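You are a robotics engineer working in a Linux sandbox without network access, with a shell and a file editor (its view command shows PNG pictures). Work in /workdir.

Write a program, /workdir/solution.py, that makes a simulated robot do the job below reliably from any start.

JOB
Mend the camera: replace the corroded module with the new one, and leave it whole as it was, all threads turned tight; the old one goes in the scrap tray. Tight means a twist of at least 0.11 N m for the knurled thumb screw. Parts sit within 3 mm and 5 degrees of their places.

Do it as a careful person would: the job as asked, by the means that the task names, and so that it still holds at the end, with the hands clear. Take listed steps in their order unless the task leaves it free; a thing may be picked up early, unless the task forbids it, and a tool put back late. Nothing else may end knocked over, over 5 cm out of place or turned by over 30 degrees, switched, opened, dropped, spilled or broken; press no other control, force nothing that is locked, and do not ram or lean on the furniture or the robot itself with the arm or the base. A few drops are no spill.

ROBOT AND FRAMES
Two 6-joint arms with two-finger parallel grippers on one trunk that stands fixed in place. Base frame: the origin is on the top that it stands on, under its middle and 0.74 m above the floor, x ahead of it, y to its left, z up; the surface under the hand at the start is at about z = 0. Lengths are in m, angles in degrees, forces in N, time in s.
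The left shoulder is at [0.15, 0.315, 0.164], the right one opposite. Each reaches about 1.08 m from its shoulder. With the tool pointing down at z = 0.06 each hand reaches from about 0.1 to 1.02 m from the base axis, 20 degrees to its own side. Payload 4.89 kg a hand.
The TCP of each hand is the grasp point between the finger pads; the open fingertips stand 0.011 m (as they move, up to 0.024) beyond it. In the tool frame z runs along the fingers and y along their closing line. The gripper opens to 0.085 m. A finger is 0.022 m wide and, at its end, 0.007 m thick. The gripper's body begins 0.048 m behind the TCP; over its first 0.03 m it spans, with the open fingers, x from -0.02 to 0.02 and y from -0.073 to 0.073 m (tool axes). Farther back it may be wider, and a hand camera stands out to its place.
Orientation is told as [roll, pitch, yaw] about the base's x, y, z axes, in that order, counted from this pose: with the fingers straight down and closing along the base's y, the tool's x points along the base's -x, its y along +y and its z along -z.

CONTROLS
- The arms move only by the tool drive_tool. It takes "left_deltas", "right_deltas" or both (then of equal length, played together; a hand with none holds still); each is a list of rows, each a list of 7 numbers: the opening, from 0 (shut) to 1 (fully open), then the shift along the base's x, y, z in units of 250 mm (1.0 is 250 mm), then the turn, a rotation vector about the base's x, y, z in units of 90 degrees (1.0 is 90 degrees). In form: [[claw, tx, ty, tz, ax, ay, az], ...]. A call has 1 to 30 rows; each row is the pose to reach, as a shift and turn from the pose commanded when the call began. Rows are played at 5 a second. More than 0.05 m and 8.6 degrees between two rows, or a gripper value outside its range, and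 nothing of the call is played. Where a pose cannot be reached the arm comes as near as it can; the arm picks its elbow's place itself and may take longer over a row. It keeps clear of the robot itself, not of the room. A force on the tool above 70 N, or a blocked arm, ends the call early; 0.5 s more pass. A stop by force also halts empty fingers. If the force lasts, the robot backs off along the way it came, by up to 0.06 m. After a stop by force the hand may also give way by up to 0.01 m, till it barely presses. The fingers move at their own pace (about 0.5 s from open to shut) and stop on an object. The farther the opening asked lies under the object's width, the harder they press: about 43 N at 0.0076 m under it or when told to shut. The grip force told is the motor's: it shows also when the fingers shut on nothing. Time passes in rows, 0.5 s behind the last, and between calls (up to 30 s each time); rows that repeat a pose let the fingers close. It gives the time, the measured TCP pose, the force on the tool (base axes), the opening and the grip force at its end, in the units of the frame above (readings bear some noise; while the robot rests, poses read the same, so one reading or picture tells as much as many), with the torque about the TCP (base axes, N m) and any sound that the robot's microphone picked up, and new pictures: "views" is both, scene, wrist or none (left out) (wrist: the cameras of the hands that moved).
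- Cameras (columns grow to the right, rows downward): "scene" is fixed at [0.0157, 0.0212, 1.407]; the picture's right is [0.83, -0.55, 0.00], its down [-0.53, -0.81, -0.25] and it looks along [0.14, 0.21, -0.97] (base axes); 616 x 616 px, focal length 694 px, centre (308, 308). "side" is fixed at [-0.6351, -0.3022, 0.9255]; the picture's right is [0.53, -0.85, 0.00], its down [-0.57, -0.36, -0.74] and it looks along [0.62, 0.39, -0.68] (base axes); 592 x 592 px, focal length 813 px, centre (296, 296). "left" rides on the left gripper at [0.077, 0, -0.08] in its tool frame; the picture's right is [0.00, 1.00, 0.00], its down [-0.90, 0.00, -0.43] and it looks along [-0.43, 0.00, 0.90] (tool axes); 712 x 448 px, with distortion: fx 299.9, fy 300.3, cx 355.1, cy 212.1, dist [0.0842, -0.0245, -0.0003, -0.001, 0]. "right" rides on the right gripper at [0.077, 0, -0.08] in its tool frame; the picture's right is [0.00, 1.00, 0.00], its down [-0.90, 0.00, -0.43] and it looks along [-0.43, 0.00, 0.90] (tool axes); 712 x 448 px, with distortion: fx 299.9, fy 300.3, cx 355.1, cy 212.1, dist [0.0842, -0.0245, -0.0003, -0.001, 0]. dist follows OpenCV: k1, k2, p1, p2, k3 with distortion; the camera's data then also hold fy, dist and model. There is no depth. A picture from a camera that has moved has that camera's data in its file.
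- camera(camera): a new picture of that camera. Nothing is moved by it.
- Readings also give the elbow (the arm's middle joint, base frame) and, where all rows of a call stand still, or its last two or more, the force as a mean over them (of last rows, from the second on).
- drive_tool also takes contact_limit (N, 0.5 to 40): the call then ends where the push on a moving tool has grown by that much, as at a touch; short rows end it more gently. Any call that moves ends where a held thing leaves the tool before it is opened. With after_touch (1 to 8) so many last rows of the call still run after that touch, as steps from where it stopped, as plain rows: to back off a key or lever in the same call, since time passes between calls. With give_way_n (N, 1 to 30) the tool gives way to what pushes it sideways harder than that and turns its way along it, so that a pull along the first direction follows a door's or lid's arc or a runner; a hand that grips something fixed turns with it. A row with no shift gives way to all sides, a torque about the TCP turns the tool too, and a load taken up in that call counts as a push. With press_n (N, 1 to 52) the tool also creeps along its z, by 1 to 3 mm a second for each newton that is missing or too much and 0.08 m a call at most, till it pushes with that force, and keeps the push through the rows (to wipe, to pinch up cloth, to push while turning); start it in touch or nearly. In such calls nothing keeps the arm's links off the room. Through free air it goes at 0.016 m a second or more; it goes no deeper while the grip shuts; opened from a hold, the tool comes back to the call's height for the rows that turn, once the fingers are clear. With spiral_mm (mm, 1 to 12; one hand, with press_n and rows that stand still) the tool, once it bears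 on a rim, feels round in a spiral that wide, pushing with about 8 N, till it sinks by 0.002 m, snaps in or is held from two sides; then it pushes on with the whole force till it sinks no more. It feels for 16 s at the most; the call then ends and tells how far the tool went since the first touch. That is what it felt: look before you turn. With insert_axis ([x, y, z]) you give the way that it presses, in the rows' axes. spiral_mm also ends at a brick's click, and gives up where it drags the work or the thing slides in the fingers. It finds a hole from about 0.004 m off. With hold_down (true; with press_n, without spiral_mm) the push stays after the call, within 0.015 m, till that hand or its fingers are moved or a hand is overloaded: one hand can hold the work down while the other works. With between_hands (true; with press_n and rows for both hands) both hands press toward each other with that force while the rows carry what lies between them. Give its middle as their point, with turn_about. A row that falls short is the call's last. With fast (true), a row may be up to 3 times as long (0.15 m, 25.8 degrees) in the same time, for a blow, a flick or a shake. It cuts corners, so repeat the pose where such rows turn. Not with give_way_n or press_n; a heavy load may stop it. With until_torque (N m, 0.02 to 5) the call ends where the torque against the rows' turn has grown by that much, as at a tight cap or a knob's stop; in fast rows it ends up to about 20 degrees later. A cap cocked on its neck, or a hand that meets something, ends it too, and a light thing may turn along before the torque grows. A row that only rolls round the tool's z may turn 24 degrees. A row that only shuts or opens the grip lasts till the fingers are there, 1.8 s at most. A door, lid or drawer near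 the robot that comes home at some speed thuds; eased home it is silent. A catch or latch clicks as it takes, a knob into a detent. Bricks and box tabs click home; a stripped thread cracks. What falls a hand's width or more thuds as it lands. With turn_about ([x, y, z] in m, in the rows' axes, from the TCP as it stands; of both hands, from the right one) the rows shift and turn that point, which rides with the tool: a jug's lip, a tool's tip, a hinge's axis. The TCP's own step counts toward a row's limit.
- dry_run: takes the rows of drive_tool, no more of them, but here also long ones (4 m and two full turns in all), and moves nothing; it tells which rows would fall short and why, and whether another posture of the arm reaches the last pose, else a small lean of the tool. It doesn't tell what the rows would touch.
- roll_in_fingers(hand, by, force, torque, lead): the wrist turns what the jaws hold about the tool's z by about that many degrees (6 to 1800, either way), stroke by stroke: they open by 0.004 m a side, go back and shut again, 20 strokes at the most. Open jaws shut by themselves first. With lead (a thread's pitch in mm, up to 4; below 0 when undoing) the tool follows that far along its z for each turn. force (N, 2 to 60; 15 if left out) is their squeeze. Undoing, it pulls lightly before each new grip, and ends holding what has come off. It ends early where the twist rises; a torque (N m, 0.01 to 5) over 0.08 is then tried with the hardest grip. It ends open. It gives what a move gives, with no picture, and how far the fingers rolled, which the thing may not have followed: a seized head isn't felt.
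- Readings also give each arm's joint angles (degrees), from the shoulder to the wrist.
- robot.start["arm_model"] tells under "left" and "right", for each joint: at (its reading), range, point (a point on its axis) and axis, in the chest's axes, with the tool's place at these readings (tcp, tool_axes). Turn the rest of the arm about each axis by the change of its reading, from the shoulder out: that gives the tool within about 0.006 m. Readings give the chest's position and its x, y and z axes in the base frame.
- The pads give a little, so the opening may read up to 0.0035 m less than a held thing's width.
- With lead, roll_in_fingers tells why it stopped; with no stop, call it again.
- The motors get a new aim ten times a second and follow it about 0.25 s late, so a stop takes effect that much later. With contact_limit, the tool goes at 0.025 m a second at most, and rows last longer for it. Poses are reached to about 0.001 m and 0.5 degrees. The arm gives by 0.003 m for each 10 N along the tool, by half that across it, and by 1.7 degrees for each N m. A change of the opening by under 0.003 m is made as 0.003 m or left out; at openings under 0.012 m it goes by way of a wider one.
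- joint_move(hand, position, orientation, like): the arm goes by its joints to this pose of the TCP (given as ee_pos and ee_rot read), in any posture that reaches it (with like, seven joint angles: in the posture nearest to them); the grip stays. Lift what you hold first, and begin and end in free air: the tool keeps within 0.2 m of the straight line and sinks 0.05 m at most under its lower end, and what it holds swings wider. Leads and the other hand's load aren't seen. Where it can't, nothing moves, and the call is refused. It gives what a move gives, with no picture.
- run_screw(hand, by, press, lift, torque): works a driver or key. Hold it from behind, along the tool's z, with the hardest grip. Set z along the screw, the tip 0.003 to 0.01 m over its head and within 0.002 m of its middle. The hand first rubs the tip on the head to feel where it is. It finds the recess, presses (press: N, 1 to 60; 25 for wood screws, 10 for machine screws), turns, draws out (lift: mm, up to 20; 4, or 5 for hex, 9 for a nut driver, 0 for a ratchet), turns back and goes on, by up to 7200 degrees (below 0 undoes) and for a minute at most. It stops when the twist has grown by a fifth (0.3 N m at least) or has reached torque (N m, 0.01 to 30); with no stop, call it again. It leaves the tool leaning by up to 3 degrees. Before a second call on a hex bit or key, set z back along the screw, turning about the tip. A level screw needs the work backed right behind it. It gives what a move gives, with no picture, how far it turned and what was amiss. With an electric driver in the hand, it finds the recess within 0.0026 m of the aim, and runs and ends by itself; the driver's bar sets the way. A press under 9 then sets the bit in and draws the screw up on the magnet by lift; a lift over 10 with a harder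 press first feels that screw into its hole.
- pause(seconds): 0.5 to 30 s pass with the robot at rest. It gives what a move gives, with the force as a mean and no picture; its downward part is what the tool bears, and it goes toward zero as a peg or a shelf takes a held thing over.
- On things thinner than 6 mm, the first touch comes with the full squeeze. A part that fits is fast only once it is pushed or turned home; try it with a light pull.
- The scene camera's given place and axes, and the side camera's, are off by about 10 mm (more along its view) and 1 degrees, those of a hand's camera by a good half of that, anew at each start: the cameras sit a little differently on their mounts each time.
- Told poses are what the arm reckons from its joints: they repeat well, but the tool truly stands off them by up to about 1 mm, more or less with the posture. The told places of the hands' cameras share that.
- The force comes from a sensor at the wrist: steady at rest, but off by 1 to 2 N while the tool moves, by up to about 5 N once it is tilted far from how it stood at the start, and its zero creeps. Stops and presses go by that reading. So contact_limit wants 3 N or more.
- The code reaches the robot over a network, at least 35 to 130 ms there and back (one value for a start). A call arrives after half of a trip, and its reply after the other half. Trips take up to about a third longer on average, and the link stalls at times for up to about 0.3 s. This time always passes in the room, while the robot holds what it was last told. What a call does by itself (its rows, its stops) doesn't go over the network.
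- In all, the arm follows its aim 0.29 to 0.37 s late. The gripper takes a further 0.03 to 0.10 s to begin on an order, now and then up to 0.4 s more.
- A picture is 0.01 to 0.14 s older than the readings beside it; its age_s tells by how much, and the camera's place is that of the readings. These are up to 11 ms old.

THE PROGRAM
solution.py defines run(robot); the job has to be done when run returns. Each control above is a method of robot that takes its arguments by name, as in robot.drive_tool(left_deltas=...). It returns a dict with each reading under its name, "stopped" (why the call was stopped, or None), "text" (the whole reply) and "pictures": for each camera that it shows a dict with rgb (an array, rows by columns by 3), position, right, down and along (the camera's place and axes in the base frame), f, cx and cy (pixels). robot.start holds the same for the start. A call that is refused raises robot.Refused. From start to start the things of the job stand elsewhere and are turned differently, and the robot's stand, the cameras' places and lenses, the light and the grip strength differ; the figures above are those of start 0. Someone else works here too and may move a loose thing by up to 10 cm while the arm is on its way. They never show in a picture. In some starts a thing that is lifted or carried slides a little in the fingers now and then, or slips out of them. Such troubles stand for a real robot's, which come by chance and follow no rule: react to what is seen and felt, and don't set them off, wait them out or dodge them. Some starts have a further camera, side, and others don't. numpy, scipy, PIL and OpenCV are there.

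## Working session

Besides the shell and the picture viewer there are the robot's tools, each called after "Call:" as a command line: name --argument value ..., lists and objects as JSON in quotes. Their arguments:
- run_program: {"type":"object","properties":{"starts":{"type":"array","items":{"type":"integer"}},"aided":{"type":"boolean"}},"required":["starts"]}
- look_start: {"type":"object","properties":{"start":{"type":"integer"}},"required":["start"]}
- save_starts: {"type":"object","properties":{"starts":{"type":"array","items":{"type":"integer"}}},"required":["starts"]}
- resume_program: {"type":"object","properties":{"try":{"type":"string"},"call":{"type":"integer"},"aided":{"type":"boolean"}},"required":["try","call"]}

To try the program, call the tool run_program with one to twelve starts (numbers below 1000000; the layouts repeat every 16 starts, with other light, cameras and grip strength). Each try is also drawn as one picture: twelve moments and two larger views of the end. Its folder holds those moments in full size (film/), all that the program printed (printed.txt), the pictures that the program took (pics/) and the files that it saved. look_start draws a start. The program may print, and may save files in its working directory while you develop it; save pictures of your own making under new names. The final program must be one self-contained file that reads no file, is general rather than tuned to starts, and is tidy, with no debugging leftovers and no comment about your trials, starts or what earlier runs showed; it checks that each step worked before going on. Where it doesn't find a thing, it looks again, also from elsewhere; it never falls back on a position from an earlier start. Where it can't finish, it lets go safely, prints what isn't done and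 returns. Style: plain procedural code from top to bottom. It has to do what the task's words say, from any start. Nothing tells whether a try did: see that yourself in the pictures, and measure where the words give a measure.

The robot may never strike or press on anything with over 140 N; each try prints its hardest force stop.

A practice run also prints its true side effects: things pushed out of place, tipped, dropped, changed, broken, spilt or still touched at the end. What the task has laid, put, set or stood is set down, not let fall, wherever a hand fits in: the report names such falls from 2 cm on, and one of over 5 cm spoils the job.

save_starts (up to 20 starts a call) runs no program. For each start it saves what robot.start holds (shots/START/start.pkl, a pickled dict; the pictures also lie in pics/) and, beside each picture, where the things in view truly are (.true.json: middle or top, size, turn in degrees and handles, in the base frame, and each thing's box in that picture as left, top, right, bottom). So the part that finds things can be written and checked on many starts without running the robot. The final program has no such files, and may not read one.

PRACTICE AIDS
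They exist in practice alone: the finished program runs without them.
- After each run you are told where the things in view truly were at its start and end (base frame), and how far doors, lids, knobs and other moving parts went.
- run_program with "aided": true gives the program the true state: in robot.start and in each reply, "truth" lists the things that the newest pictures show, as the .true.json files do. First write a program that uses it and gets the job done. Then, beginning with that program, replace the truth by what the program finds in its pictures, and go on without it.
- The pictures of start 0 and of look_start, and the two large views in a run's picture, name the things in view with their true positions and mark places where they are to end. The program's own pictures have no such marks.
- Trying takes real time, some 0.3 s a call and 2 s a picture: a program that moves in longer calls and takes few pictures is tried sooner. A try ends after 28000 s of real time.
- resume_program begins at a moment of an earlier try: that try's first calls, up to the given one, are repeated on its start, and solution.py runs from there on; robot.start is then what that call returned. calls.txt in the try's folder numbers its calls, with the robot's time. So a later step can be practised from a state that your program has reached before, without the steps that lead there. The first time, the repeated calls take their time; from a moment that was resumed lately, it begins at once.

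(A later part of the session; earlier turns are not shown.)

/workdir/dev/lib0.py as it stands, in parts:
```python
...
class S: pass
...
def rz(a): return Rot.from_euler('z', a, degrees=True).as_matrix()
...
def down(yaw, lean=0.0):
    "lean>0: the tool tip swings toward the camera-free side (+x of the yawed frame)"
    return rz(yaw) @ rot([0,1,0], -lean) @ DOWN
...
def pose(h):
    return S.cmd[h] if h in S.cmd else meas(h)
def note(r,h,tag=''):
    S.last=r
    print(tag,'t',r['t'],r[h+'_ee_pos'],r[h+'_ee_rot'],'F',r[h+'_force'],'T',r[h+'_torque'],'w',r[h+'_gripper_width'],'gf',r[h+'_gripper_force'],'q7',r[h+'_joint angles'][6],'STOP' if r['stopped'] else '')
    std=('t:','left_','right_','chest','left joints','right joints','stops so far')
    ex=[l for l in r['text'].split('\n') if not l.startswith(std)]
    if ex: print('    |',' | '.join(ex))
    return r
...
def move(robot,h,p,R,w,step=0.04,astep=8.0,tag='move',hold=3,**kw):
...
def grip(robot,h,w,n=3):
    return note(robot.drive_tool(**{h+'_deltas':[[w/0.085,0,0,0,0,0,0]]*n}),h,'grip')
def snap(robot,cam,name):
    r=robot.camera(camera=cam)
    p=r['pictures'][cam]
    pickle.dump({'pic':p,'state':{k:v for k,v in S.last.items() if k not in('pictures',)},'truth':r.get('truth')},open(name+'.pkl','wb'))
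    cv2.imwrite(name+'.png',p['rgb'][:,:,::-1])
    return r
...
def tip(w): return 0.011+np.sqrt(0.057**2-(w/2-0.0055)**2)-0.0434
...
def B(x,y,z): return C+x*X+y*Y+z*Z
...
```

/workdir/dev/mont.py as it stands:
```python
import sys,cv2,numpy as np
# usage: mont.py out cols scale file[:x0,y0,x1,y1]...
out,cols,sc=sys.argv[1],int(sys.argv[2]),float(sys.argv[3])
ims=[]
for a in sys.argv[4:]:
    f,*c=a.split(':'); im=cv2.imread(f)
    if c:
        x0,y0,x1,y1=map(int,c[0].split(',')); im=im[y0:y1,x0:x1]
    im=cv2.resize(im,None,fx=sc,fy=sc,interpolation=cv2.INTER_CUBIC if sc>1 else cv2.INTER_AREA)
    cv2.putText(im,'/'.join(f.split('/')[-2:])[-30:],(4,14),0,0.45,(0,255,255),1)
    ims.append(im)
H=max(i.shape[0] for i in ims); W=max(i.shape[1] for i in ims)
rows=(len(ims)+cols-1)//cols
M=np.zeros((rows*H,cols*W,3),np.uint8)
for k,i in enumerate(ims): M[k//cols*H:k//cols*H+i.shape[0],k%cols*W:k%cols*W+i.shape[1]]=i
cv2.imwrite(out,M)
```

Call:
resume_program --try "010_start1" --call 232 --aided true

```text
start 1: the program ran to its end; ended at 755 s after 90 calls; force stops 0; side effects: none; picture: runs/011_start1/film.png
truly, at the start (base frame, m): infrared lamp ring middle [0.225, -0.27, 0.053], turned -45.0 degrees; lens shroud middle [0.225, -0.27, 0.046], turned -45.0 degrees; dome cover middle [0.225, -0.27, 0.062], turned -45.0 degrees; new module middle [0.35, -0.369, 0.015], turned 146.0 degrees; knurled thumb screw middle [0.181, -0.226, 0.043], turned -45.0 degrees; knurled thumb screw middle [0.269, -0.314, 0.043], turned -45.0 degrees; corroded module middle [0.225, -0.27, 0.045], turned -45.0 degrees; scrap top [0.53, -0.409, 0.004], turned -83.0 degrees; leaflet middle [0.457, -0.058, 0.133], turned -44.0 degrees
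truly, at the end (base frame, m): infrared lamp ring middle [0.225, -0.27, 0.053], turned -46.0 degrees; lens shroud middle [0.225, -0.27, 0.046], turned -40.0 degrees; dome cover middle [0.225, -0.27, 0.062], turned -45.0 degrees; new module middle [0.225, -0.27, 0.045], turned 135.0 degrees; knurled thumb screw middle [0.036, -0.126, 0.021], turned -45.0 degrees; knurled thumb screw middle [0.269, -0.314, 0.043], turned -49.0 degrees; corroded module middle [0.246, -0.432, 0.021], turned -45.0 degrees; scrap top [0.53, -0.409, 0.004], turned -83.0 degrees; scrap tray middle [0.53, -0.409, 0.013], turned -83.0 degrees; leaflet middle [0.457, -0.058, 0.133], turned -44.0 degrees
35.0 0
      T knurled thumb screw [0.036, -0.126, 0.021] -45.0 4
      T knurled thumb screw [0.269, -0.314, 0.047] -45.0 0
      T corroded module [0.246, -0.432, 0.021] -45.0 0
roll t 657.7 [0.2686, -0.3138, 0.0714] [0.5, -0.3, 145.2] F [0.4, 0.6, 0.4] T [-0.09, 0.09, 0.02] w 0.0252 gf 0.1 q7 -150.9 
    | fingers rolled: 1070.0 | strokes: 7
      T infrared lamp ring [0.225, -0.27, 0.053] -46.0 0
      T lens shroud [0.225, -0.27, 0.046] -40.0 0
      T dome cover [0.225, -0.27, 0.062] -45.0 0
      T new module [0.225, -0.27, 0.045] 135.0 0
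      T knurled thumb screw [0.036, -0.126, 0.021] -45.0 4
      T knurled thumb screw [0.269, -0.314, 0.045] -35.0 0
      T corroded module [0.246, -0.432, 0.021] -45.0 0
roll t 719.2 [0.2686, -0.3142, 0.0687] [-0.2, -1.0, 145.5] F [0.3, 0.4, 0.1] T [-0.07, 0.06, 0.01] w 0.0252 gf 0.0 q7 -150.6 
    | fingers rolled: 900.0 | strokes: 6
      T infrared lamp ring [0.225, -0.27, 0.053] -46.0 0
      T lens shroud [0.225, -0.27, 0.046] -40.0 0
      T dome cover [0.225, -0.27, 0.062] -45.0 0
      T new module [0.225, -0.27, 0.045] 135.0 0
      T knurled thumb screw [0.036, -0.126, 0.021] -45.0 4
      T knurled thumb screw [0.269, -0.314, 0.043] 145.0 0
      T corroded module [0.246, -0.432, 0.021] -45.0 0
roll t 751.8 [0.2688, -0.3142, 0.0682] [-0.2, 0.8, -49.2] F [0.5, 0.5, 0.4] T [-0.08, 0.08, 0.0] w 0.0252 gf 0.0 q7 14.7 STOP
    | fingers rolled: 181.0 | strokes: 4 | stopped: the twist at the wrist rose to the torque asked for
      T infrared lamp ring [0.225, -0.27, 0.053] -46.0 0
      T lens shroud [0.225, -0.27, 0.046] -40.0 0
      T dome cover [0.225, -0.27, 0.062] -45.0 0
      T new module [0.225, -0.27, 0.045] 135.0 0
      T knurled thumb screw [0.036, -0.126, 0.021] -45.0 4
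      T knurled thumb screw [0.269, -0.314, 0.043] -49.0 0
      T corroded module [0.246, -0.432, 0.021] -45.0 0
grip t 753.3 [0.2688, -0.3142, 0.0682] [-0.2, 0.8, -49.2] F [0.4, 0.2, 0.4] T [-0.04, 0.07, 0.0] w 0.0299 gf 0.1 q7 14.7 
move t 755.0 [0.2684, -0.314, 0.1386] [-0.2, 0.8, -49.2] F [0.5, 0.3, -0.2] T [-0.06, 0.09, 0.0] w 0.0299 gf 0.1 q7 14.7 
      T infrared lamp ring [0.225, -0.27, 0.053] -46.0 0
      T lens shroud [0.225, -0.27, 0.046] -40.0 0
      T dome cover [0.225, -0.27, 0.062] -45.0 0
      T new module [0.225, -0.27, 0.045] 135.0 0
      T knurled thumb screw [0.036, -0.126, 0.021] -45.0 4
      T knurled thumb screw [0.269, -0.314, 0.043] -49.0 0
      T corroded module [0.246, -0.432, 0.021] -45.0 0
```

```bash
cd /workdir; grep -v '^      T \(infra\|lens\|dome\|new\|corr\)' runs/011_start1/printed.txt | cut -c1-220
```

```text
move t 486.2 [0.2464, -0.2911, 0.1399] [0.1, 0.1, -44.9] F [0.6, 0.4, 0.1] T [-0.05, 0.09, -0.02] w 0.0536 gf 0.1 q7 19.9 
move t 488.4 [0.3945, -0.2703, 0.1401] [0.1, 0.1, -44.9] F [-0.1, 0.0, 0.4] T [0.0, 0.0, 0.0] w 0.0536 gf 0.0 q7 9.2 
move t 490.4 [0.3948, -0.2708, 0.0402] [0.1, 0.1, -44.9] F [0.1, 0.0, 0.7] T [0.0, 0.02, 0.01] w 0.0536 gf 0.1 q7 9.2 
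move t 492.4 [0.3946, -0.2706, 0.0243] [0.1, 0.1, -44.9] F [0.3, 0.4, 1.0] T [-0.05, 0.05, 0.01] w 0.0536 gf 0.0 q7 9.2 
grip t 493.9 [0.3945, -0.2703, 0.0244] [-0.3, -0.1, -44.9] F [0.4, 0.4, 0.6] T [-0.05, 0.04, 0.01] w 0.038 gf 36.5 q7 9.1 
move t 496.0 [0.3945, -0.2709, 0.1496] [-0.3, 0.0, -44.9] F [0.1, 0.2, 0.4] T [-0.03, 0.02, -0.02] w 0.038 gf 35.8 q7 9.1 
move t 498.5 [0.2257, -0.2692, 0.1496] [-0.3, 0.0, -44.9] F [0.4, 0.0, -0.1] T [0.01, 0.07, 0.0] w 0.038 gf 36.5 q7 20.6 
move t 500.3 [0.2256, -0.2693, 0.1029] [-0.3, 0.0, -44.9] F [0.8, 0.0, 0.6] T [-0.01, 0.13, 0.0] w 0.038 gf 36.4 q7 20.6 
move t 503.1 [0.2256, -0.2702, 0.088] [-0.3, 0.0, -44.9] F [0.7, 0.3, 0.1] T [-0.05, 0.15, 0.01] w 0.038 gf 36.4 q7 20.6 STOP
    | stopped in row 10 (left hand): the force on the tool changed by as much as was asked; the commanded pose now lies on the row's line, as far along as the tool got
grip t 504.6 [0.2256, -0.2702, 0.0881] [-0.3, 0.0, -44.9] F [0.6, 0.3, 0.2] T [-0.05, 0.1, 0.01] w 0.0541 gf 0.0 q7 20.6 
move t 506.4 [0.2247, -0.2696, 0.1404] [0.1, 0.1, -45.4] F [0.2, -0.1, 0.2] T [0.02, 0.05, -0.01] w 0.0541 gf 0.1 q7 20.3 
      T knurled thumb screw [0.035, -0.127, 0.021] -45.0 1
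      T knurled thumb screw [0.071, -0.163, 0.021] -45.0 0
move t 508.7 [0.2595, -0.1486, 0.1402] [0.1, 0.1, -45.4] F [0.5, -0.1, 0.8] T [0.0, 0.09, 0.0] w 0.066 gf 0.1 q7 12.4 
move t 510.8 [0.2597, -0.1486, 0.0547] [0.1, 0.1, -45.4] F [-0.1, 0.1, 0.4] T [-0.01, -0.01, 0.02] w 0.066 gf 0.0 q7 12.4 
move t 512.7 [0.2599, -0.1487, 0.0395] [0.1, 0.1, -45.4] F [0.4, 0.2, 1.2] T [-0.03, 0.07, 0.01] w 0.066 gf 0.1 q7 12.4 
grip t 514.2 [0.2598, -0.1487, 0.0398] [0.1, 0.1, -45.4] F [0.0, 0.0, 1.6] T [0.0, 0.02, 0.01] w 0.0497 gf 36.2 q7 12.4 
move t 516.2 [0.2597, -0.1483, 0.1505] [0.1, 0.1, -45.4] F [0.3, 0.1, 0.1] T [-0.02, 0.06, -0.01] w 0.0497 gf 35.8 q7 12.4 
move t 518.5 [0.2246, -0.2698, 0.1503] [0.1, 0.1, -45.4] F [0.5, 0.2, 0.5] T [-0.04, 0.1, 0.0] w 0.0497 gf 36.4 q7 20.3 
move t 520.3 [0.2249, -0.2691, 0.0975] [0.1, 0.1, -45.4] F [0.1, 0.4, 0.6] T [-0.04, 0.04, 0.01] w 0.0497 gf 36.3 q7 20.2 
move t 524.6 [0.2245, -0.2695, 0.0678] [0.1, 0.1, -45.4] F [0.1, -0.1, 1.6] T [-0.05, 0.05, 0.02] w 0.0497 gf 36.0 q7 20.3 STOP
    | stopped in row 18 (left hand): the force on the tool changed by as much as was asked; the commanded pose now lies on the row's line, as far along as the tool got
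grip t 526.1 [0.2245, -0.2694, 0.0677] [0.1, 0.1, -45.4] F [0.3, 0.3, 0.6] T [-0.04, 0.06, 0.02] w 0.0668 gf 0.0 q7 20.3 
move t 527.9 [0.2249, -0.2704, 0.1399] [0.1, 0.1, -44.9] F [0.4, 0.6, 0.7] T [-0.08, 0.07, -0.01] w 0.0668 gf 0.0 q7 20.8 
      T knurled thumb screw [0.035, -0.127, 0.021] -45.0 1
      T knurled thumb screw [0.071, -0.163, 0.021] -45.0 0
move t 530.6 [0.1471, -0.0648, 0.1397] [0.1, 0.1, -44.9] F [0.2, -0.4, 0.9] T [0.05, 0.05, 0.0] w 0.0749 gf 0.0 q7 19.1 
move t 532.6 [0.1469, -0.0646, 0.0461] [0.1, 0.1, -44.9] F [0.3, 0.4, 1.1] T [-0.06, 0.06, 0.01] w 0.0749 gf 0.1 q7 19.1 
move t 534.6 [0.1471, -0.0649, 0.0315] [0.1, 0.1, -44.9] F [0.3, -0.1, 0.3] T [0.0, 0.06, 0.0] w 0.0749 gf 0.1 q7 19.1 
grip t 536.1 [0.1471, -0.0648, 0.0316] [0.1, 0.0, -44.9] F [0.3, 0.0, 0.6] T [-0.09, 0.01, 0.03] w 0.058 gf 40.5 q7 19.1 
move t 538.1 [0.1472, -0.065, 0.1501] [0.1, 0.1, -44.9] F [0.3, 0.5, -0.9] T [-0.09, 0.06, -0.01] w 0.058 gf 40.9 q7 19.2 
move t 540.7 [0.2252, -0.2704, 0.15] [0.1, 0.1, -44.9] F [0.7, 0.2, -0.7] T [-0.02, 0.13, 0.01] w 0.058 gf 40.5 q7 20.8 
move t 542.5 [0.2253, -0.2705, 0.0963] [0.1, 0.1, -44.9] F [0.6, 0.4, -0.5] T [-0.06, 0.1, 0.02] w 0.058 gf 41.0 q7 20.8 
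move t 546.8 [0.2253, -0.2705, 0.0655] [0.1, 0.0, -44.9] F [0.3, 0.1, 0.5] T [-0.02, 0.05, 0.0] w 0.058 gf 40.8 q7 20.7 STOP
    | stopped in row 18 (left hand): the force on the tool changed by as much as was asked; the commanded pose now lies on the row's line, as far along as the tool got
grip t 548.4 [0.2253, -0.2705, 0.0655] [0.1, 0.0, -44.9] F [0.4, -0.2, 0.4] T [0.03, 0.07, 0.0] w 0.0744 gf 0.1 q7 20.8 
move t 550.1 [0.2248, -0.2699, 0.1398] [0.1, 0.0, -44.9] F [0.7, 0.3, -0.4] T [-0.04, 0.12, -0.01] w 0.0744 gf 0.0 q7 20.8 
      T knurled thumb screw [0.035, -0.127, 0.021] -45.0 1
      T knurled thumb screw [0.071, -0.163, 0.021] -45.0 0
move t 552.8 [0.0361, -0.1268, 0.1398] [0.1, 0.1, -44.9] F [0.9, 0.1, -0.1] T [-0.01, 0.15, 0.0] w 0.0304 gf 0.0 q7 33.5 
move t 554.8 [0.0352, -0.1271, 0.0597] [0.1, 0.1, -44.9] F [0.4, 0.1, 0.7] T [-0.02, 0.08, 0.02] w 0.0304 gf 0.0 q7 33.5 
move t 555.7 [0.0357, -0.1269, 0.0568] [0.1, 0.1, -44.9] F [0.5, 0.2, 0.4] T [-0.04, 0.09, 0.01] w 0.0304 gf 0.1 q7 33.5 
    | left hand out of reach, approached as far as the arm can: row 1 (row 1: the arm would meet the robot's body; short by 0.009 m and 0.0 degrees)
grip t 557.2 [0.0353, -0.1277, 0.0594] [-0.3, -0.1, -44.9] F [-0.4, -1.0, 5.7] T [-0.04, 0.15, 0.0] w 0.0088 gf 1.1 q7 33.5 
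move t 559.2 [0.0357, -0.1265, 0.1375] [0.3, 0.1, -44.9] F [0.6, 0.3, 0.2] T [-0.04, 0.11, 0.0] w 0.0088 gf 0.1 q7 33.6 
move t 561.7 [0.1815, -0.2258, 0.1377] [0.3, 0.1, -44.9] F [0.1, -0.1, 0.7] T [0.01, 0.04, 0.0] w 0.0088 gf 0.0 q7 22.8 
move t 563.4 [0.1814, -0.2256, 0.0878] [0.3, 0.1, -44.9] F [0.4, 0.4, 0.6] T [-0.06, 0.08, 0.01] w 0.0088 gf 0.1 q7 22.8 
move t 566.7 [0.1816, -0.2257, 0.0663] [0.3, 0.1, -44.9] F [0.9, 0.4, 1.3] T [-0.07, 0.15, 0.0] w 0.0088 gf 0.1 q7 22.8 STOP
    | stopped in row 13 (left hand): the force on the tool changed by as much as was asked; the commanded pose now lies on the row's line, as far along as the tool got
      T knurled thumb screw [0.036, -0.126, 0.021] -45.0 4
      T knurled thumb screw [0.071, -0.163, 0.021] -45.0 0
roll t 569.0 [0.1815, -0.2257, 0.0662] [0.3, 0.1, -44.9] F [0.8, 0.4, 0.3] T [-0.07, 0.14, 0.0] w 0.0 gf 36.7 q7 22.8 STOP
    | fingers rolled: 0.0 | strokes: 0 | stopped: the jaws are shut, and hold nothing
      T knurled thumb screw [0.036, -0.126, 0.021] -45.0 4
      T knurled thumb screw [0.071, -0.163, 0.021] -45.0 0
roll t 571.4 [0.1815, -0.2257, 0.0662] [0.3, 0.1, -44.9] F [0.8, 0.5, 0.7] T [-0.08, 0.13, 0.01] w 0.0 gf 37.0 q7 22.8 STOP
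    | fingers rolled: 0.0 | strokes: 0 | stopped: the jaws are shut, and hold nothing
      T knurled thumb screw [0.036, -0.126, 0.021] -45.0 4
      T knurled thumb screw [0.071, -0.163, 0.021] -45.0 0
roll t 573.7 [0.1815, -0.2257, 0.0662] [0.3, 0.1, -44.9] F [0.7, 0.8, 0.5] T [-0.11, 0.11, 0.01] w 0.0 gf 37.2 q7 22.8 STOP
    | fingers rolled: 0.0 | strokes: 0 | stopped: the jaws are shut, and hold nothing
      T knurled thumb screw [0.036, -0.126, 0.021] -45.0 4
      T knurled thumb screw [0.071, -0.163, 0.021] -45.0 0
grip t 575.3 [0.1816, -0.2257, 0.0662] [0.3, 0.1, -44.9] F [0.4, 0.6, 0.7] T [-0.09, 0.08, 0.0] w 0.0299 gf 0.0 q7 22.8 
move t 577.1 [0.1816, -0.2255, 0.1365] [0.3, 0.1, -44.9] F [0.5, 0.3, 0.0] T [-0.05, 0.07, -0.01] w 0.0299 gf 0.1 q7 22.8 
move t 579.2 [0.0707, -0.1625, 0.1403] [0.3, 0.1, -44.9] F [0.6, -0.1, 0.9] T [0.04, 0.1, 0.0] w 0.0299 gf 0.1 q7 30.8 
move t 581.2 [0.0711, -0.1625, 0.0598] [-0.2, -0.1, -44.9] F [0.6, 0.4, 0.2] T [-0.06, 0.11, 0.0] w 0.0299 gf 0.1 q7 30.7 
move t 583.0 [0.0709, -0.1626, 0.0478] [-0.1, -0.1, -44.9] F [0.7, 0.5, 0.9] T [-0.08, 0.12, 0.01] w 0.0299 gf 0.0 q7 30.7 
grip t 584.5 [0.0708, -0.1625, 0.0479] [-0.1, -0.1, -44.9] F [0.1, 0.2, 0.7] T [-0.04, 0.02, 0.02] w 0.0164 gf 29.4 q7 30.7 
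move t 586.5 [0.0709, -0.1622, 0.1402] [-0.1, 0.0, -44.9] F [0.5, 0.3, -0.3] T [-0.04, 0.09, 0.0] w 0.0164 gf 29.2 q7 30.7 
move t 589.3 [0.2688, -0.3133, 0.1399] [-0.1, 0.0, -44.9] F [0.2, 0.3, 0.1] T [-0.04, 0.05, 0.0] w 0.0164 gf 29.3 q7 19.1 
move t 591.1 [0.2688, -0.3137, 0.0901] [-0.1, 0.0, -44.9] F [0.2, 0.5, 0.9] T [-0.07, 0.05, 0.01] w 0.0164 gf 29.0 q7 19.1 
move t 593.8 [0.2685, -0.3139, 0.0742] [-0.1, 0.0, -44.9] F [0.2, 0.2, 1.5] T [-0.06, 0.08, 0.01] w 0.0164 gf 29.6 q7 19.1 STOP
    | stopped in row 10 (left hand): the force on the tool changed by as much as was asked; the commanded pose now lies on the row's line, as far along as the tool got
      T knurled thumb screw [0.036, -0.126, 0.021] -45.0 4
      T knurled thumb screw [0.269, -0.314, 0.047] -45.0 0
roll t 657.7 [0.2686, -0.3138, 0.0714] [0.5, -0.3, 145.2] F [0.4, 0.6, 0.4] T [-0.09, 0.09, 0.02] w 0.0252 gf 0.1 q7 -150.9 
    | fingers rolled: 1070.0 | strokes: 7
      T knurled thumb screw [0.036, -0.126, 0.021] -45.0 4
      T knurled thumb screw [0.269, -0.314, 0.045] -35.0 0
roll t 719.2 [0.2686, -0.3142, 0.0687] [-0.2, -1.0, 145.5] F [0.3, 0.4, 0.1] T [-0.07, 0.06, 0.01] w 0.0252 gf 0.0 q7 -150.6 
    | fingers rolled: 900.0 | strokes: 6
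      T knurled thumb screw [0.036, -0.126, 0.021] -45.0 4
      T knurled thumb screw [0.269, -0.314, 0.043] 145.0 0
roll t 751.8 [0.2688, -0.3142, 0.0682] [-0.2, 0.8, -49.2] F [0.5, 0.5, 0.4] T [-0.08, 0.08, 0.0] w 0.0252 gf 0.0 q7 14.7 STOP
    | fingers rolled: 181.0 | strokes: 4 | stopped: the twist at the wrist rose to the torque asked for
      T knurled thumb screw [0.036, -0.126, 0.021] -45.0 4
      T knurled thumb screw [0.269, -0.314, 0.043] -49.0 0
grip t 753.3 [0.2688, -0.3142, 0.0682] [-0.2, 0.8, -49.2] F [0.4, 0.2, 0.4] T [-0.04, 0.07, 0.0] w 0.0299 gf 0.1 q7 14.7 
move t 755.0 [0.2684, -0.314, 0.1386] [-0.2, 0.8, -49.2] F [0.5, 0.3, -0.2] T [-0.06, 0.09, 0.0] w 0.0299 gf 0.1 q7 14.7 
      T knurled thumb screw [0.036, -0.126, 0.021] -45.0 4
      T knurled thumb screw [0.269, -0.314, 0.043] -49.0 0
```

```bash
cd /workdir; tail -1 runs/011_start1/calls.txt; cat > dev/e10.py <<'EOF'
def drive(robot,h,rows,tag,**kw):
    r=note(robot.drive_tool(**{h+'_deltas':[[float(x) for x in k] for k in rows]},**kw),h,tag)
    e=rows[-1]; p0,R0=S.cmd[h]
    S.cmd[h]=(p0+np.array(e[1:4])*0.25, Rot.from_rotvec(np.array(e[4:])*90,degrees=True).as_matrix()@R0)
    if r['stopped']: S.cmd.pop(h)
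    return r
def tr(robot,h):
    print('      T',[(t['name'][:5],t['centre'],t['yaw'],t['tilt']) for t in robot.camera(camera=h)['truth'] if t['name'][:3] in('knu','dom')])
def run(robot):
    S.last=robot.start
    h='left'; b=B(0.062,0,0)
    move(robot,h,b+[0,0,0.135],down(-45),0.03)
    move(robot,h,b+[0,0,0.135],down(-180),0.03)
    move(robot,h,b+[0,0,0.0695],down(-180),0.03)
    z=0; g=0.011/0.085; o=0.026/0.085
    for k in range(9):
        dz=0.0007*264/360
        drive(robot,h,[[g,0,0,0,0,0,0]]*2+[[g,0,0,dz*j/11/0.25,0,0,24*j/90] for j in range(1,12)],'un')
        drive(robot,h,[[o,0,0,0,0,0,0]]*1+[[o,0,0,0,0,0,-24*j/90] for j in range(1,12)],'back')
    tr(robot,h)
    p,R=pose(h); grip(robot,h,0.011)
    move(robot,h,p+[0,0,0.004],R,0.011,contact_limit=6,step=0.001); tr(robot,h)
    move(robot,h,p,R,0.011); grip(robot,h,0.03); tr(robot,h)
    move(robot,h,b+[0,0,0.135],down(-180),0.03)
    move(robot,h,C+[0,0,0.135],down(-135),0.074); snap(robot,h,'a0')
    R=down(-135); t=tip(0.058)
    move(robot,h,C+[0,0,0.046+t],R,0.074); grip(robot,h,0.05); snap(robot,h,'a1')
    move(robot,h,C+[0,0,0.046+t+0.014],R,0.05,contact_limit=10,step=0.002); tr(robot,h)
    move(robot,h,C+[0,0,0.046+t+0.05],R,0.05); snap(robot,h,'a2'); tr(robot,h)
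    a=np.array([0.2,-0.1,0])
    move(robot,h,a+[0,0,0.046+t+0.05],R,0.05)
    move(robot,h,a+[0,0,0.012+t+0.012],R,0.05)
    move(robot,h,a+[0,0,0.012+t-0.003],R,0.05,contact_limit=5,step=0.002); grip(robot,h,0.074); tr(robot,h)
    move(robot,h,a+[0,0,0.13],R,0.074); snap(robot,h,'a3'); tr(robot,h)
    move(robot,h,a+[0,0,0.012+t],R,0.074); grip(robot,h,0.05)
    move(robot,h,a+[0,0,0.046+t+0.05],R,0.05)
    move(robot,h,C+[0,0,0.046+t+0.05],R,0.05); snap(robot,h,'a4'); tr(robot,h)
    move(robot,h,C+[0,0,0.046+t+0.012],R,0.05)
    move(robot,h,C+[0,0,0.046+t-0.003],R,0.05,contact_limit=5,step=0.002); grip(robot,h,0.074); tr(robot,h)
    move(robot,h,C+[0,0,0.135],R,0.074)
    move(robot,h,b+[0,0,0.135],down(-45),0.03); snap(robot,h,'a5')
    move(robot,h,b+[0,0,0.135],down(84),0.03)
    move(robot,h,b+[0,0,0.0735],down(84),0.03)
    for k in range(12):
        p,R=pose(h)
        r=drive(robot,h,[[g,0,0,0,0,0,0]]*2+[[g,0,0,-dz*j/11/0.25,0,0,-24*j/90] for j in range(1,12)],'in',until_torque=0.06)
        if r['stopped']: break
        drive(robot,h,[[o,0,0,0,0,0,0]]*1+[[o,0,0,0,0,0,24*j/90] for j in range(1,12)],'back'); tr(robot,h)
    grip(robot,h,0.005); tr(robot,h)
    for k in range(12):
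        p,R=pose(h); r=move(robot,h,p,rz(-3)@R,0.005)
        if abs(r['left_torque'][2])>0.2: break
    tr(robot,h)
EOF
cat dev/lib0.py dev/e10.py > solution.py
```

```text
322 755.1 s camera
```

Call:
resume_program --try "011_start1" --call 322 --aided true

```text
start 1: the program ran to its end; ended at 968 s after 102 calls; force stops 0; side effects: dc screw1 is still touched; picture: runs/012_start1/film.png
truly, at the start (base frame, m): infrared lamp ring middle [0.225, -0.27, 0.053], turned -45.0 degrees; lens shroud middle [0.225, -0.27, 0.046], turned -45.0 degrees; dome cover middle [0.225, -0.27, 0.062], turned -45.0 degrees; new module middle [0.35, -0.369, 0.015], turned 146.0 degrees; knurled thumb screw middle [0.181, -0.226, 0.043], turned -45.0 degrees; knurled thumb screw middle [0.269, -0.314, 0.043], turned -45.0 degrees; corroded module middle [0.225, -0.27, 0.045], turned -45.0 degrees; scrap top [0.53, -0.409, 0.004], turned -83.0 degrees; leaflet middle [0.457, -0.058, 0.133], turned -44.0 degrees
truly, at the end (base frame, m): infrared lamp ring middle [0.225, -0.27, 0.053], turned -46.0 degrees; lens shroud middle [0.225, -0.271, 0.046], turned -40.0 degrees; dome cover middle [0.225, -0.27, 0.062], turned -45.0 degrees; new module middle [0.225, -0.27, 0.045], turned 135.0 degrees; knurled thumb screw middle [0.036, -0.126, 0.021], turned -45.0 degrees; knurled thumb screw middle [0.269, -0.314, 0.043], turned 133.0 degrees; corroded module middle [0.246, -0.432, 0.021], turned -45.0 degrees; scrap top [0.53, -0.409, 0.004], turned -83.0 degrees; scrap tray middle [0.53, -0.409, 0.013], turned -83.0 degrees; leaflet middle [0.457, -0.058, 0.133], turned -44.0 degrees
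02] [0.3, -0.4, 179.7] F [-2.5, -0.2, 0.7] T [-0.11, 0.19, 0.02] w 0.0169 gf 22.7 q7 -116.4 
back t 946.0 [0.2689, -0.3135, 0.0697] [0.4, -0.2, 83.8] F [0.3, 0.7, 0.2] T [-0.1, 0.06, 0.0] w 0.0255 gf 0.0 q7 147.7 
      T [('dome ', [0.225, -0.27, 0.062], -45.0, 0), ('knurl', [0.036, -0.126, 0.021], -45.0, 4), ('knurl', [0.269, -0.314, 0.043], -157.0, 0)]
in t 948.0 [0.2687, -0.3138, 0.0697] [0.3, -0.2, 41.6] F [0.2, 0.5, 0.8] T [-0.09, 0.09, -0.04] w 0.0164 gf 22.2 q7 105.6 STOP
    | stopped in row 6 (left hand): the torque grew by the amount asked; the commanded pose is now the measured one
grip t 949.5 [0.2687, -0.3138, 0.0697] [0.4, -0.1, 44.3] F [-0.4, -0.1, 0.3] T [0.01, -0.08, -0.01] w 0.0164 gf 45.7 q7 108.4 
      T [('dome ', [0.225, -0.27, 0.062], -45.0, 0), ('knurl', [0.036, -0.126, 0.021], -45.0, 4), ('knurl', [0.269, -0.314, 0.043], 163.0, 0)]
move t 951.1 [0.2687, -0.3138, 0.0697] [0.3, -0.2, 41.4] F [-0.1, 0.6, 0.2] T [-0.09, -0.01, 0.05] w 0.0164 gf 46.0 q7 105.4 
move t 952.7 [0.2687, -0.3138, 0.0697] [0.2, -0.2, 38.3] F [1.5, -0.3, -0.3] T [-0.1, 0.08, 0.07] w 0.0164 gf 45.9 q7 102.3 
move t 954.2 [0.2687, -0.3138, 0.0697] [0.2, -0.2, 35.3] F [-0.1, 1.0, 1.1] T [0.04, 0.1, 0.08] w 0.0164 gf 45.5 q7 99.4 
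move t 955.8 [0.2687, -0.3138, 0.0697] [0.2, -0.2, 32.3] F [-0.1, 0.5, 0.1] T [-0.23, -0.09, 0.08] w 0.0164 gf 45.9 q7 96.3 
move t 957.3 [0.2687, -0.3138, 0.0697] [0.2, -0.2, 29.3] F [0.4, 0.8, 0.0] T [-0.27, -0.02, 0.08] w 0.0164 gf 46.2 q7 93.4 
move t 958.9 [0.2687, -0.3138, 0.0697] [0.1, -0.2, 26.2] F [-0.2, 1.4, 1.3] T [0.01, 0.08, 0.08] w 0.0164 gf 46.1 q7 90.3 
move t 960.4 [0.2688, -0.3138, 0.0697] [0.1, -0.2, 23.3] F [0.2, -0.3, 0.0] T [0.01, 0.08, 0.08] w 0.0164 gf 45.9 q7 87.4 
move t 961.9 [0.2688, -0.3138, 0.0697] [0.1, -0.2, 20.4] F [0.9, -0.6, 0.1] T [-0.03, 0.06, 0.1] w 0.0164 gf 45.5 q7 84.5 
move t 963.5 [0.2688, -0.3138, 0.0697] [0.1, -0.2, 17.5] F [0.2, 0.1, 0.0] T [-0.18, -0.09, 0.09] w 0.0164 gf 45.6 q7 81.6 
move t 965.0 [0.2688, -0.3138, 0.0697] [0.1, -0.2, 14.6] F [0.0, 1.6, 0.9] T [-0.09, 0.14, 0.09] w 0.0164 gf 45.6 q7 78.7 
move t 966.6 [0.2689, -0.3138, 0.0697] [0.0, -0.3, 11.3] F [0.9, -0.5, -0.1] T [-0.01, 0.09, 0.13] w 0.0164 gf 45.0 q7 75.4 
move t 968.1 [0.269, -0.3138, 0.0697] [0.1, -0.2, 8.5] F [0.7, 0.0, -0.2] T [-0.19, -0.01, 0.12] w 0.0169 gf 45.9 q7 72.5 
      T [('dome ', [0.225, -0.27, 0.062], -45.0, 0), ('knurl', [0.036, -0.126, 0.021], -45.0, 4), ('knurl', [0.269, -0.314, 0.043], 133.0, 0)]
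```

```bash
cd /workdir; d=$(ls -d runs/012*); cut -c1-260 $d/printed.txt; cd $d; python3 ../../dev/mont.py /tmp/m.png 3 0.8 a0.png a1.png a2.png a3.png a4.png a5.png
```

```text
move t 756.6 [0.2687, -0.3141, 0.1352] [0.1, 0.3, -44.9] F [0.4, -0.1, 0.0] T [0.01, 0.09, 0.01] w 0.0299 gf 0.1 q7 19.2 
move t 761.4 [0.2686, -0.3138, 0.1347] [-0.1, 0.0, -179.9] F [0.2, 0.2, 0.2] T [-0.03, 0.05, 0.01] w 0.0299 gf 0.0 q7 -115.9 
move t 763.1 [0.2689, -0.3142, 0.0689] [-0.1, 0.0, -179.9] F [0.4, 0.3, 0.6] T [-0.06, 0.07, 0.01] w 0.0299 gf 0.1 q7 -115.9 
un t 766.7 [0.2685, -0.3143, 0.0698] [-0.1, 0.1, 84.2] F [-0.7, -3.3, 0.5] T [-0.02, 0.02, 0.0] w 0.0164 gf 26.8 q7 148.2 
back t 770.0 [0.2687, -0.314, 0.0697] [0.0, 0.0, 179.9] F [0.0, 0.2, -0.1] T [-0.02, 0.03, 0.0] w 0.0265 gf 0.1 q7 -116.1 
un t 774.0 [0.2686, -0.3142, 0.0701] [0.2, 0.2, 83.9] F [-0.7, -2.3, 0.1] T [-0.09, 0.04, 0.0] w 0.0169 gf 22.3 q7 147.9 
back t 777.4 [0.2687, -0.314, 0.0706] [0.0, 0.2, 179.8] F [0.3, 0.5, -0.3] T [-0.07, 0.07, 0.01] w 0.0265 gf 0.1 q7 -116.1 
un t 781.1 [0.2686, -0.3142, 0.0712] [0.0, 0.3, 83.8] F [-0.4, -2.3, -0.1] T [-0.1, 0.12, -0.01] w 0.0169 gf 23.0 q7 147.8 
back t 784.6 [0.2688, -0.3139, 0.0708] [0.1, 0.2, 179.9] F [0.2, 0.6, 0.3] T [-0.09, 0.05, 0.01] w 0.0255 gf 0.0 q7 -116.0 
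un t 788.1 [0.2687, -0.3141, 0.0714] [0.1, 0.3, 84.0] F [-1.0, -1.9, 0.2] T [-0.13, 0.0, -0.01] w 0.0169 gf 28.1 q7 147.9 
back t 791.5 [0.2687, -0.3139, 0.0709] [-0.1, 0.0, -179.9] F [0.3, 0.8, 0.1] T [-0.12, 0.07, 0.02] w 0.0255 gf 0.0 q7 -115.9 
un t 795.0 [0.2686, -0.3141, 0.0716] [-0.1, 0.1, 83.9] F [-0.8, -2.8, 0.1] T [-0.1, -0.01, 0.0] w 0.0169 gf 22.3 q7 148.0 
back t 798.4 [0.2685, -0.314, 0.0717] [-0.3, 0.0, -180.0] F [0.0, 0.7, 0.3] T [-0.1, 0.02, 0.0] w 0.0255 gf 0.0 q7 -115.9 
un t 801.9 [0.2684, -0.314, 0.0724] [-0.1, -0.1, 83.9] F [0.0, 0.2, 1.2] T [-0.05, 0.03, 0.01] w 0.0164 gf 22.7 q7 148.0 
back t 805.2 [0.2685, -0.314, 0.072] [0.1, 0.1, 179.8] F [-0.2, 0.6, -0.1] T [-0.08, 0.0, 0.02] w 0.0265 gf 0.0 q7 -116.1 
un t 808.9 [0.2684, -0.3141, 0.0726] [0.0, 0.1, 84.0] F [0.0, 0.4, 0.3] T [-0.07, 0.02, 0.0] w 0.0169 gf 22.8 q7 148.0 
back t 812.2 [0.2684, -0.314, 0.0726] [-0.2, 0.0, -180.0] F [0.1, 0.2, 0.1] T [-0.02, 0.04, 0.01] w 0.0265 gf 0.0 q7 -115.9 
un t 815.8 [0.2686, -0.3139, 0.0734] [-0.2, 0.0, 84.0] F [0.0, 0.3, 0.7] T [-0.05, 0.05, -0.01] w 0.0169 gf 22.9 q7 148.0 
back t 819.2 [0.2687, -0.3132, 0.0726] [-0.1, 0.0, 179.9] F [0.7, 0.1, 0.2] T [-0.02, 0.12, 0.01] w 0.0255 gf 0.0 q7 -116.1 
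un t 822.8 [0.2686, -0.3136, 0.0731] [0.2, -0.1, 84.0] F [-0.1, 0.2, 0.4] T [-0.04, 0.0, 0.02] w 0.0169 gf 27.8 q7 148.0 
back t 826.1 [0.2685, -0.3137, 0.0731] [0.1, -0.1, -179.9] F [0.0, 0.3, 0.3] T [-0.05, 0.01, 0.01] w 0.0255 gf 0.0 q7 -115.9 
      T [('dome ', [0.225, -0.27, 0.062], -45.0, 0), ('knurl', [0.036, -0.126, 0.021], -45.0, 4), ('knurl', [0.269, -0.314, 0.047], 159.0, 0)]
grip t 827.7 [0.2685, -0.3137, 0.0731] [0.1, -0.1, -179.9] F [-0.3, 0.4, 0.5] T [-0.05, -0.02, 0.01] w 0.0169 gf 22.6 q7 -115.9 
move t 830.1 [0.2686, -0.3138, 0.078] [0.1, -0.1, -179.9] F [-0.3, 0.4, -0.1] T [-0.07, -0.01, 0.01] w 0.0169 gf 23.6 q7 -115.9 
      T [('dome ', [0.225, -0.27, 0.062], -45.0, 0), ('knurl', [0.036, -0.126, 0.021], -45.0, 4), ('knurl', [0.268, -0.314, 0.051], 159.0, 0)]
move t 831.7 [0.2685, -0.3138, 0.0739] [0.1, -0.1, -179.9] F [-0.2, 0.0, 0.3] T [0.0, -0.01, 0.01] w 0.0169 gf 22.2 q7 -115.9 
grip t 833.2 [0.2685, -0.3138, 0.0739] [0.1, -0.2, -179.9] F [-0.2, 0.3, 0.3] T [-0.03, -0.01, 0.01] w 0.0296 gf 0.0 q7 -115.9 
      T [('dome ', [0.225, -0.27, 0.062], -45.0, 0), ('knurl', [0.036, -0.126, 0.021], -45.0, 4), ('knurl', [0.268, -0.314, 0.047], 158.0, 0)]
move t 835.1 [0.2685, -0.3137, 0.1343] [0.1, -0.2, -179.9] F [0.3, 0.6, -0.4] T [-0.08, 0.07, 0.0] w 0.0296 gf 0.1 q7 -115.9 
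move t 837.6 [0.2249, -0.2699, 0.1349] [0.2, 0.0, -135.0] F [0.2, 0.1, 0.4] T [0.0, 0.04, 0.02] w 0.0749 gf 0.1 q7 -69.3 
move t 839.5 [0.2251, -0.2702, 0.0653] [0.2, 0.0, -135.0] F [0.1, 0.8, 0.8] T [-0.1, 0.06, 0.02] w 0.0749 gf 0.1 q7 -69.3 
grip t 841.0 [0.2251, -0.2701, 0.0656] [0.2, 0.0, -135.0] F [0.6, 0.7, -0.2] T [-0.1, 0.08, 0.03] w 0.058 gf 40.7 q7 -69.3 
move t 843.8 [0.2246, -0.2698, 0.0792] [0.2, 0.0, -135.0] F [-0.2, 0.8, -1.9] T [-0.1, 0.02, 0.0] w 0.058 gf 40.4 q7 -69.3 
      T [('dome ', [0.225, -0.27, 0.075], -45.0, 0), ('knurl', [0.036, -0.126, 0.021], -45.0, 4), ('knurl', [0.268, -0.313, 0.056], 158.0, 0)]
move t 845.5 [0.2247, -0.2698, 0.1155] [0.2, 0.0, -135.0] F [0.0, 0.3, -1.5] T [-0.02, 0.03, 0.0] w 0.058 gf 40.9 q7 -69.3 
      T [('dome ', [0.225, -0.27, 0.111], -45.0, 0), ('knurl', [0.036, -0.126, 0.021], -45.0, 4), ('knurl', [0.268, -0.314, 0.092], 158.0, 0)]
move t 848.0 [0.2001, -0.0998, 0.1152] [0.2, 0.0, -135.0] F [0.1, 0.2, -1.9] T [-0.02, 0.04, 0.01] w 0.058 gf 40.5 q7 -74.4 
move t 849.7 [0.2002, -0.0998, 0.0436] [0.1, -0.1, -135.0] F [-0.1, 0.4, -0.1] T [-0.14, 0.05, -0.01] w 0.058 gf 40.8 q7 -74.5 
move t 851.5 [0.2002, -0.0999, 0.038] [0.2, -0.1, -134.9] F [0.9, 0.6, 0.9] T [-0.15, 0.07, 0.05] w 0.058 gf 40.2 q7 -74.5 STOP
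    | stopped in row 6 (left hand): the force on the tool changed by as much as was asked; the commanded pose now lies on the row's line, as far along as the tool got
grip t 853.0 [0.2002, -0.0999, 0.038] [0.2, -0.1, -134.9] F [0.3, 0.4, 0.5] T [-0.04, 0.08, 0.0] w 0.0744 gf 0.0 q7 -74.5 
      T [('dome ', [0.202, -0.099, 0.034], -45.0, 8), ('knurl', [0.036, -0.126, 0.021], -45.0, 4), ('knurl', [0.243, -0.144, 0.015], 158.0, 8)]
move t 855.1 [0.2, -0.1001, 0.1296] [-0.4, 0.1, -134.9] F [0.3, 0.5, 0.0] T [-0.08, 0.08, -0.01] w 0.0744 gf 0.1 q7 -74.4 
      T [('dome ', [0.202, -0.099, 0.034], -45.0, 8), ('knurl', [0.036, -0.126, 0.021], -45.0, 4), ('knurl', [0.243, -0.144, 0.015], 158.0, 8)]
move t 857.2 [0.1995, -0.1003, 0.0314] [-0.3, 0.1, -134.9] F [0.0, 0.4, 1.1] T [-0.04, 0.03, 0.02] w 0.0744 gf 0.1 q7 -74.3 
grip t 859.4 [0.2002, -0.1012, 0.0356] [0.3, 0.2, -134.8] F [0.3, -0.5, 7.3] T [-0.47, 0.0, -0.04] w 0.058 gf 40.4 q7 -74.1 
move t 861.3 [0.1996, -0.0997, 0.1156] [-0.1, 0.4, -134.9] F [0.2, 0.4, -1.9] T [-0.04, 0.08, 0.0] w 0.058 gf 41.1 q7 -74.2 
move t 863.7 [0.2244, -0.2701, 0.115] [-0.1, 0.1, -134.9] F [0.3, 0.6, -0.9] T [-0.07, 0.08, 0.02] w 0.058 gf 40.2 q7 -69.2 
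      T [('dome ', [0.226, -0.269, 0.113], -44.0, 8), ('knurl', [0.036, -0.126, 0.021], -45.0, 4), ('knurl', [0.269, -0.313, 0.094], 157.0, 8)]
move t 865.4 [0.2248, -0.27, 0.0772] [-0.1, 0.1, -134.9] F [0.4, 0.7, -1.0] T [-0.06, 0.06, 0.02] w 0.058 gf 40.7 q7 -69.2 
move t 867.2 [0.2247, -0.2701, 0.0724] [-0.4, 0.2, -134.9] F [0.1, 0.6, -1.0] T [-0.09, 0.05, 0.01] w 0.058 gf 40.6 q7 -69.2 STOP
    | stopped in row 6 (left hand): the force on the tool changed by as much as was asked; the commanded pose now lies on the row's line, as far along as the tool got
grip t 868.7 [0.2247, -0.2702, 0.0722] [-0.4, 0.2, -134.9] F [0.2, 0.5, 0.2] T [-0.06, 0.05, 0.01] w 0.0744 gf 0.1 q7 -69.1 
      T [('dome ', [0.225, -0.27, 0.062], -45.0, 0), ('knurl', [0.036, -0.126, 0.021], -45.0, 4), ('knurl', [0.269, -0.314, 0.047], 154.0, 0)]
move t 870.5 [0.2244, -0.2699, 0.1351] [0.2, 0.0, -135.4] F [0.2, 0.3, -0.2] T [-0.04, 0.06, 0.0] w 0.0744 gf 0.1 q7 -69.6 
move t 874.3 [0.2688, -0.314, 0.1349] [0.5, -0.2, -45.4] F [0.2, 0.7, 0.3] T [-0.09, 0.06, 0.01] w 0.0299 gf 0.2 q7 18.7 
move t 879.1 [0.269, -0.3138, 0.135] [0.2, -0.2, 83.7] F [0.1, 0.7, 0.2] T [-0.11, 0.03, 0.01] w 0.0299 gf 0.0 q7 147.6 
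move t 880.9 [0.2691, -0.3135, 0.074] [0.2, -0.2, 83.7] F [0.3, 0.4, 0.0] T [-0.05, 0.06, 0.02] w 0.0299 gf 0.1 q7 147.6 
in t 884.9 [0.2681, -0.314, 0.0735] [0.3, -0.3, 179.4] F [-2.3, -1.6, 0.2] T [-0.04, 0.12, 0.02] w 0.0169 gf 27.3 q7 -116.7 
back t 888.2 [0.2689, -0.3135, 0.0731] [0.3, -0.2, 83.9] F [0.3, 1.1, 0.0] T [-0.15, 0.07, 0.02] w 0.0255 gf 0.0 q7 147.8 
      T [('dome ', [0.225, -0.27, 0.062], -45.0, 0), ('knurl', [0.036, -0.126, 0.021], -45.0, 4), ('knurl', [0.269, -0.314, 0.046], -110.0, 0)]
in t 893.1 [0.2681, -0.3139, 0.0727] [0.2, -0.4, 179.7] F [-2.8, -0.6, 0.2] T [-0.1, 0.08, 0.03] w 0.0169 gf 27.4 q7 -116.4 
back t 896.4 [0.2687, -0.3138, 0.0724] [0.2, -0.2, 83.8] F [0.4, 0.7, 0.3] T [-0.1, 0.08, 0.0] w 0.0255 gf 0.1 q7 147.7 
      T [('dome ', [0.225, -0.27, 0.062], -45.0, 0), ('knurl', [0.036, -0.126, 0.021], -45.0, 4), ('knurl', [0.269, -0.314, 0.046], -14.0, 0)]
in t 901.2 [0.268, -0.314, 0.0719] [0.2, -0.4, 179.9] F [-2.9, -1.1, 0.3] T [-0.07, 0.08, 0.01] w 0.0169 gf 22.9 q7 -116.2 
back t 904.6 [0.269, -0.3135, 0.0724] [0.3, -0.1, 83.9] F [0.0, 0.6, 0.2] T [-0.08, 0.01, 0.0] w 0.0255 gf 0.1 q7 147.8 
      T [('dome ', [0.225, -0.27, 0.062], -45.0, 0), ('knurl', [0.036, -0.126, 0.021], -45.0, 4), ('knurl', [0.269, -0.314, 0.045], 82.0, 0)]
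in t 909.8 [0.2681, -0.314, 0.0719] [0.3, -0.3, 179.6] F [-3.1, -0.4, -0.2] T [-0.1, 0.09, 0.02] w 0.0164 gf 22.6 q7 -116.5 
back t 913.1 [0.269, -0.3135, 0.0713] [0.3, -0.2, 83.9] F [0.3, 0.5, -0.2] T [-0.07, 0.06, 0.01] w 0.0265 gf 0.1 q7 147.9 
      T [('dome ', [0.225, -0.27, 0.062], -45.0, 0), ('knurl', [0.036, -0.126, 0.021], -45.0, 4), ('knurl', [0.269, -0.314, 0.045], 178.0, 0)]
in t 917.6 [0.2679, -0.3141, 0.071] [0.0, -0.3, 179.7] F [-2.5, -1.4, 0.5] T [-0.06, 0.09, 0.03] w 0.0169 gf 22.8 q7 -116.3 
back t 920.9 [0.2693, -0.3134, 0.071] [0.4, 0.1, 83.7] F [0.2, -0.1, 0.2] T [0.01, 0.04, 0.01] w 0.0265 gf 0.1 q7 147.6 
      T [('dome ', [0.225, -0.27, 0.062], -45.0, 0), ('knurl', [0.036, -0.126, 0.021], -45.0, 4), ('knurl', [0.269, -0.314, 0.044], -87.0, 0)]
in t 925.8 [0.2677, -0.314, 0.0705] [0.2, -0.2, 179.7] F [-3.1, -1.3, 0.2] T [0.05, 0.08, 0.02] w 0.0169 gf 23.5 q7 -116.3 
back t 929.2 [0.2688, -0.3138, 0.0705] [0.3, -0.1, 83.7] F [-0.6, 0.8, 0.5] T [-0.11, -0.07, 0.01] w 0.0255 gf 0.1 q7 147.6 
      T [('dome ', [0.225, -0.27, 0.062], -45.0, 0), ('knurl', [0.036, -0.126, 0.021], -45.0, 4), ('knurl', [0.269, -0.314, 0.044], 9.0, 0)]
in t 934.1 [0.2683, -0.314, 0.0699] [0.1, -0.3, 179.6] F [-0.6, -3.4, 0.2] T [0.01, 0.07, 0.01] w 0.0169 gf 27.9 q7 -116.5 
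back t 937.4 [0.2694, -0.3135, 0.0708] [0.4, -0.1, 83.6] F [0.1, 0.6, -0.1] T [-0.1, 0.03, 0.0] w 0.0255 gf 0.1 q7 147.5 
      T [('dome ', [0.225, -0.27, 0.062], -45.0, 0), ('knurl', [0.036, -0.126, 0.021], -45.0, 4), ('knurl', [0.269, -0.314, 0.043], 105.0, 0)]
in t 942.7 [0.2682, -0.3141, 0.0702] [0.3, -0.4, 179.7] F [-2.5, -0.2, 0.7] T [-0.11, 0.19, 0.02] w 0.0169 gf 22.7 q7 -116.4 
back t 946.0 [0.2689, -0.3135, 0.0697] [0.4, -0.2, 83.8] F [0.3, 0.7, 0.2] T [-0.1, 0.06, 0.0] w 0.0255 gf 0.0 q7 147.7 
      T [('dome ', [0.225, -0.27, 0.062], -45.0, 0), ('knurl', [0.036, -0.126, 0.021], -45.0, 4), ('knurl', [0.269, -0.314, 0.043], -157.0, 0)]
in t 948.0 [0.2687, -0.3138, 0.0697] [0.3, -0.2, 41.6] F [0.2, 0.5, 0.8] T [-0.09, 0.09, -0.04] w 0.0164 gf 22.2 q7 105.6 STOP
    | stopped in row 6 (left hand): the torque grew by the amount asked; the commanded pose is now the measured one
grip t 949.5 [0.2687, -0.3138, 0.0697] [0.4, -0.1, 44.3] F [-0.4, -0.1, 0.3] T [0.01, -0.08, -0.01] w 0.0164 gf 45.7 q7 108.4 
      T [('dome ', [0.225, -0.27, 0.062], -45.0, 0), ('knurl', [0.036, -0.126, 0.021], -45.0, 4), ('knurl', [0.269, -0.314, 0.043], 163.0, 0)]
move t 951.1 [0.2687, -0.3138, 0.0697] [0.3, -0.2, 41.4] F [-0.1, 0.6, 0.2] T [-0.09, -0.01, 0.05] w 0.0164 gf 46.0 q7 105.4 
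move t 952.7 [0.2687, -0.3138, 0.0697] [0.2, -0.2, 38.3] F [1.5, -0.3, -0.3] T [-0.1, 0.08, 0.07] w 0.0164 gf 45.9 q7 102.3 
move t 954.2 [0.2687, -0.3138, 0.0697] [0.2, -0.2, 35.3] F [-0.1, 1.0, 1.1] T [0.04, 0.1, 0.08] w 0.0164 gf 45.5 q7 99.4 
move t 955.8 [0.2687, -0.3138, 0.0697] [0.2, -0.2, 32.3] F [-0.1, 0.5, 0.1] T [-0.23, -0.09, 0.08] w 0.0164 gf 45.9 q7 96.3 
move t 957.3 [0.2687, -0.3138, 0.0697] [0.2, -0.2, 29.3] F [0.4, 0.8, 0.0] T [-0.27, -0.02, 0.08] w 0.0164 gf 46.2 q7 93.4 
move t 958.9 [0.2687, -0.3138, 0.0697] [0.1, -0.2, 26.2] F [-0.2, 1.4, 1.3] T [0.01, 0.08, 0.08] w 0.0164 gf 46.1 q7 90.3 
move t 960.4 [0.2688, -0.3138, 0.0697] [0.1, -0.2, 23.3] F [0.2, -0.3, 0.0] T [0.01, 0.08, 0.08] w 0.0164 gf 45.9 q7 87.4 
move t 961.9 [0.2688, -0.3138, 0.0697] [0.1, -0.2, 20.4] F [0.9, -0.6, 0.1] T [-0.03, 0.06, 0.1] w 0.0164 gf 45.5 q7 84.5 
move t 963.5 [0.2688, -0.3138, 0.0697] [0.1, -0.2, 17.5] F [0.2, 0.1, 0.0] T [-0.18, -0.09, 0.09] w 0.0164 gf 45.6 q7 81.6 
move t 965.0 [0.2688, -0.3138, 0.0697] [0.1, -0.2, 14.6] F [0.0, 1.6, 0.9] T [-0.09, 0.14, 0.09] w 0.0164 gf 45.6 q7 78.7 
move t 966.6 [0.2689, -0.3138, 0.0697] [0.0, -0.3, 11.3] F [0.9, -0.5, -0.1] T [-0.01, 0.09, 0.13] w 0.0164 gf 45.0 q7 75.4 
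move t 968.1 [0.269, -0.3138, 0.0697] [0.1, -0.2, 8.5] F [0.7, 0.0, -0.2] T [-0.19, -0.01, 0.12] w 0.0169 gf 45.9 q7 72.5 
      T [('dome ', [0.225, -0.27, 0.062], -45.0, 0), ('knurl', [0.036, -0.126, 0.021], -45.0, 4), ('knurl', [0.269, -0.314, 0.043], 133.0, 0)]
```

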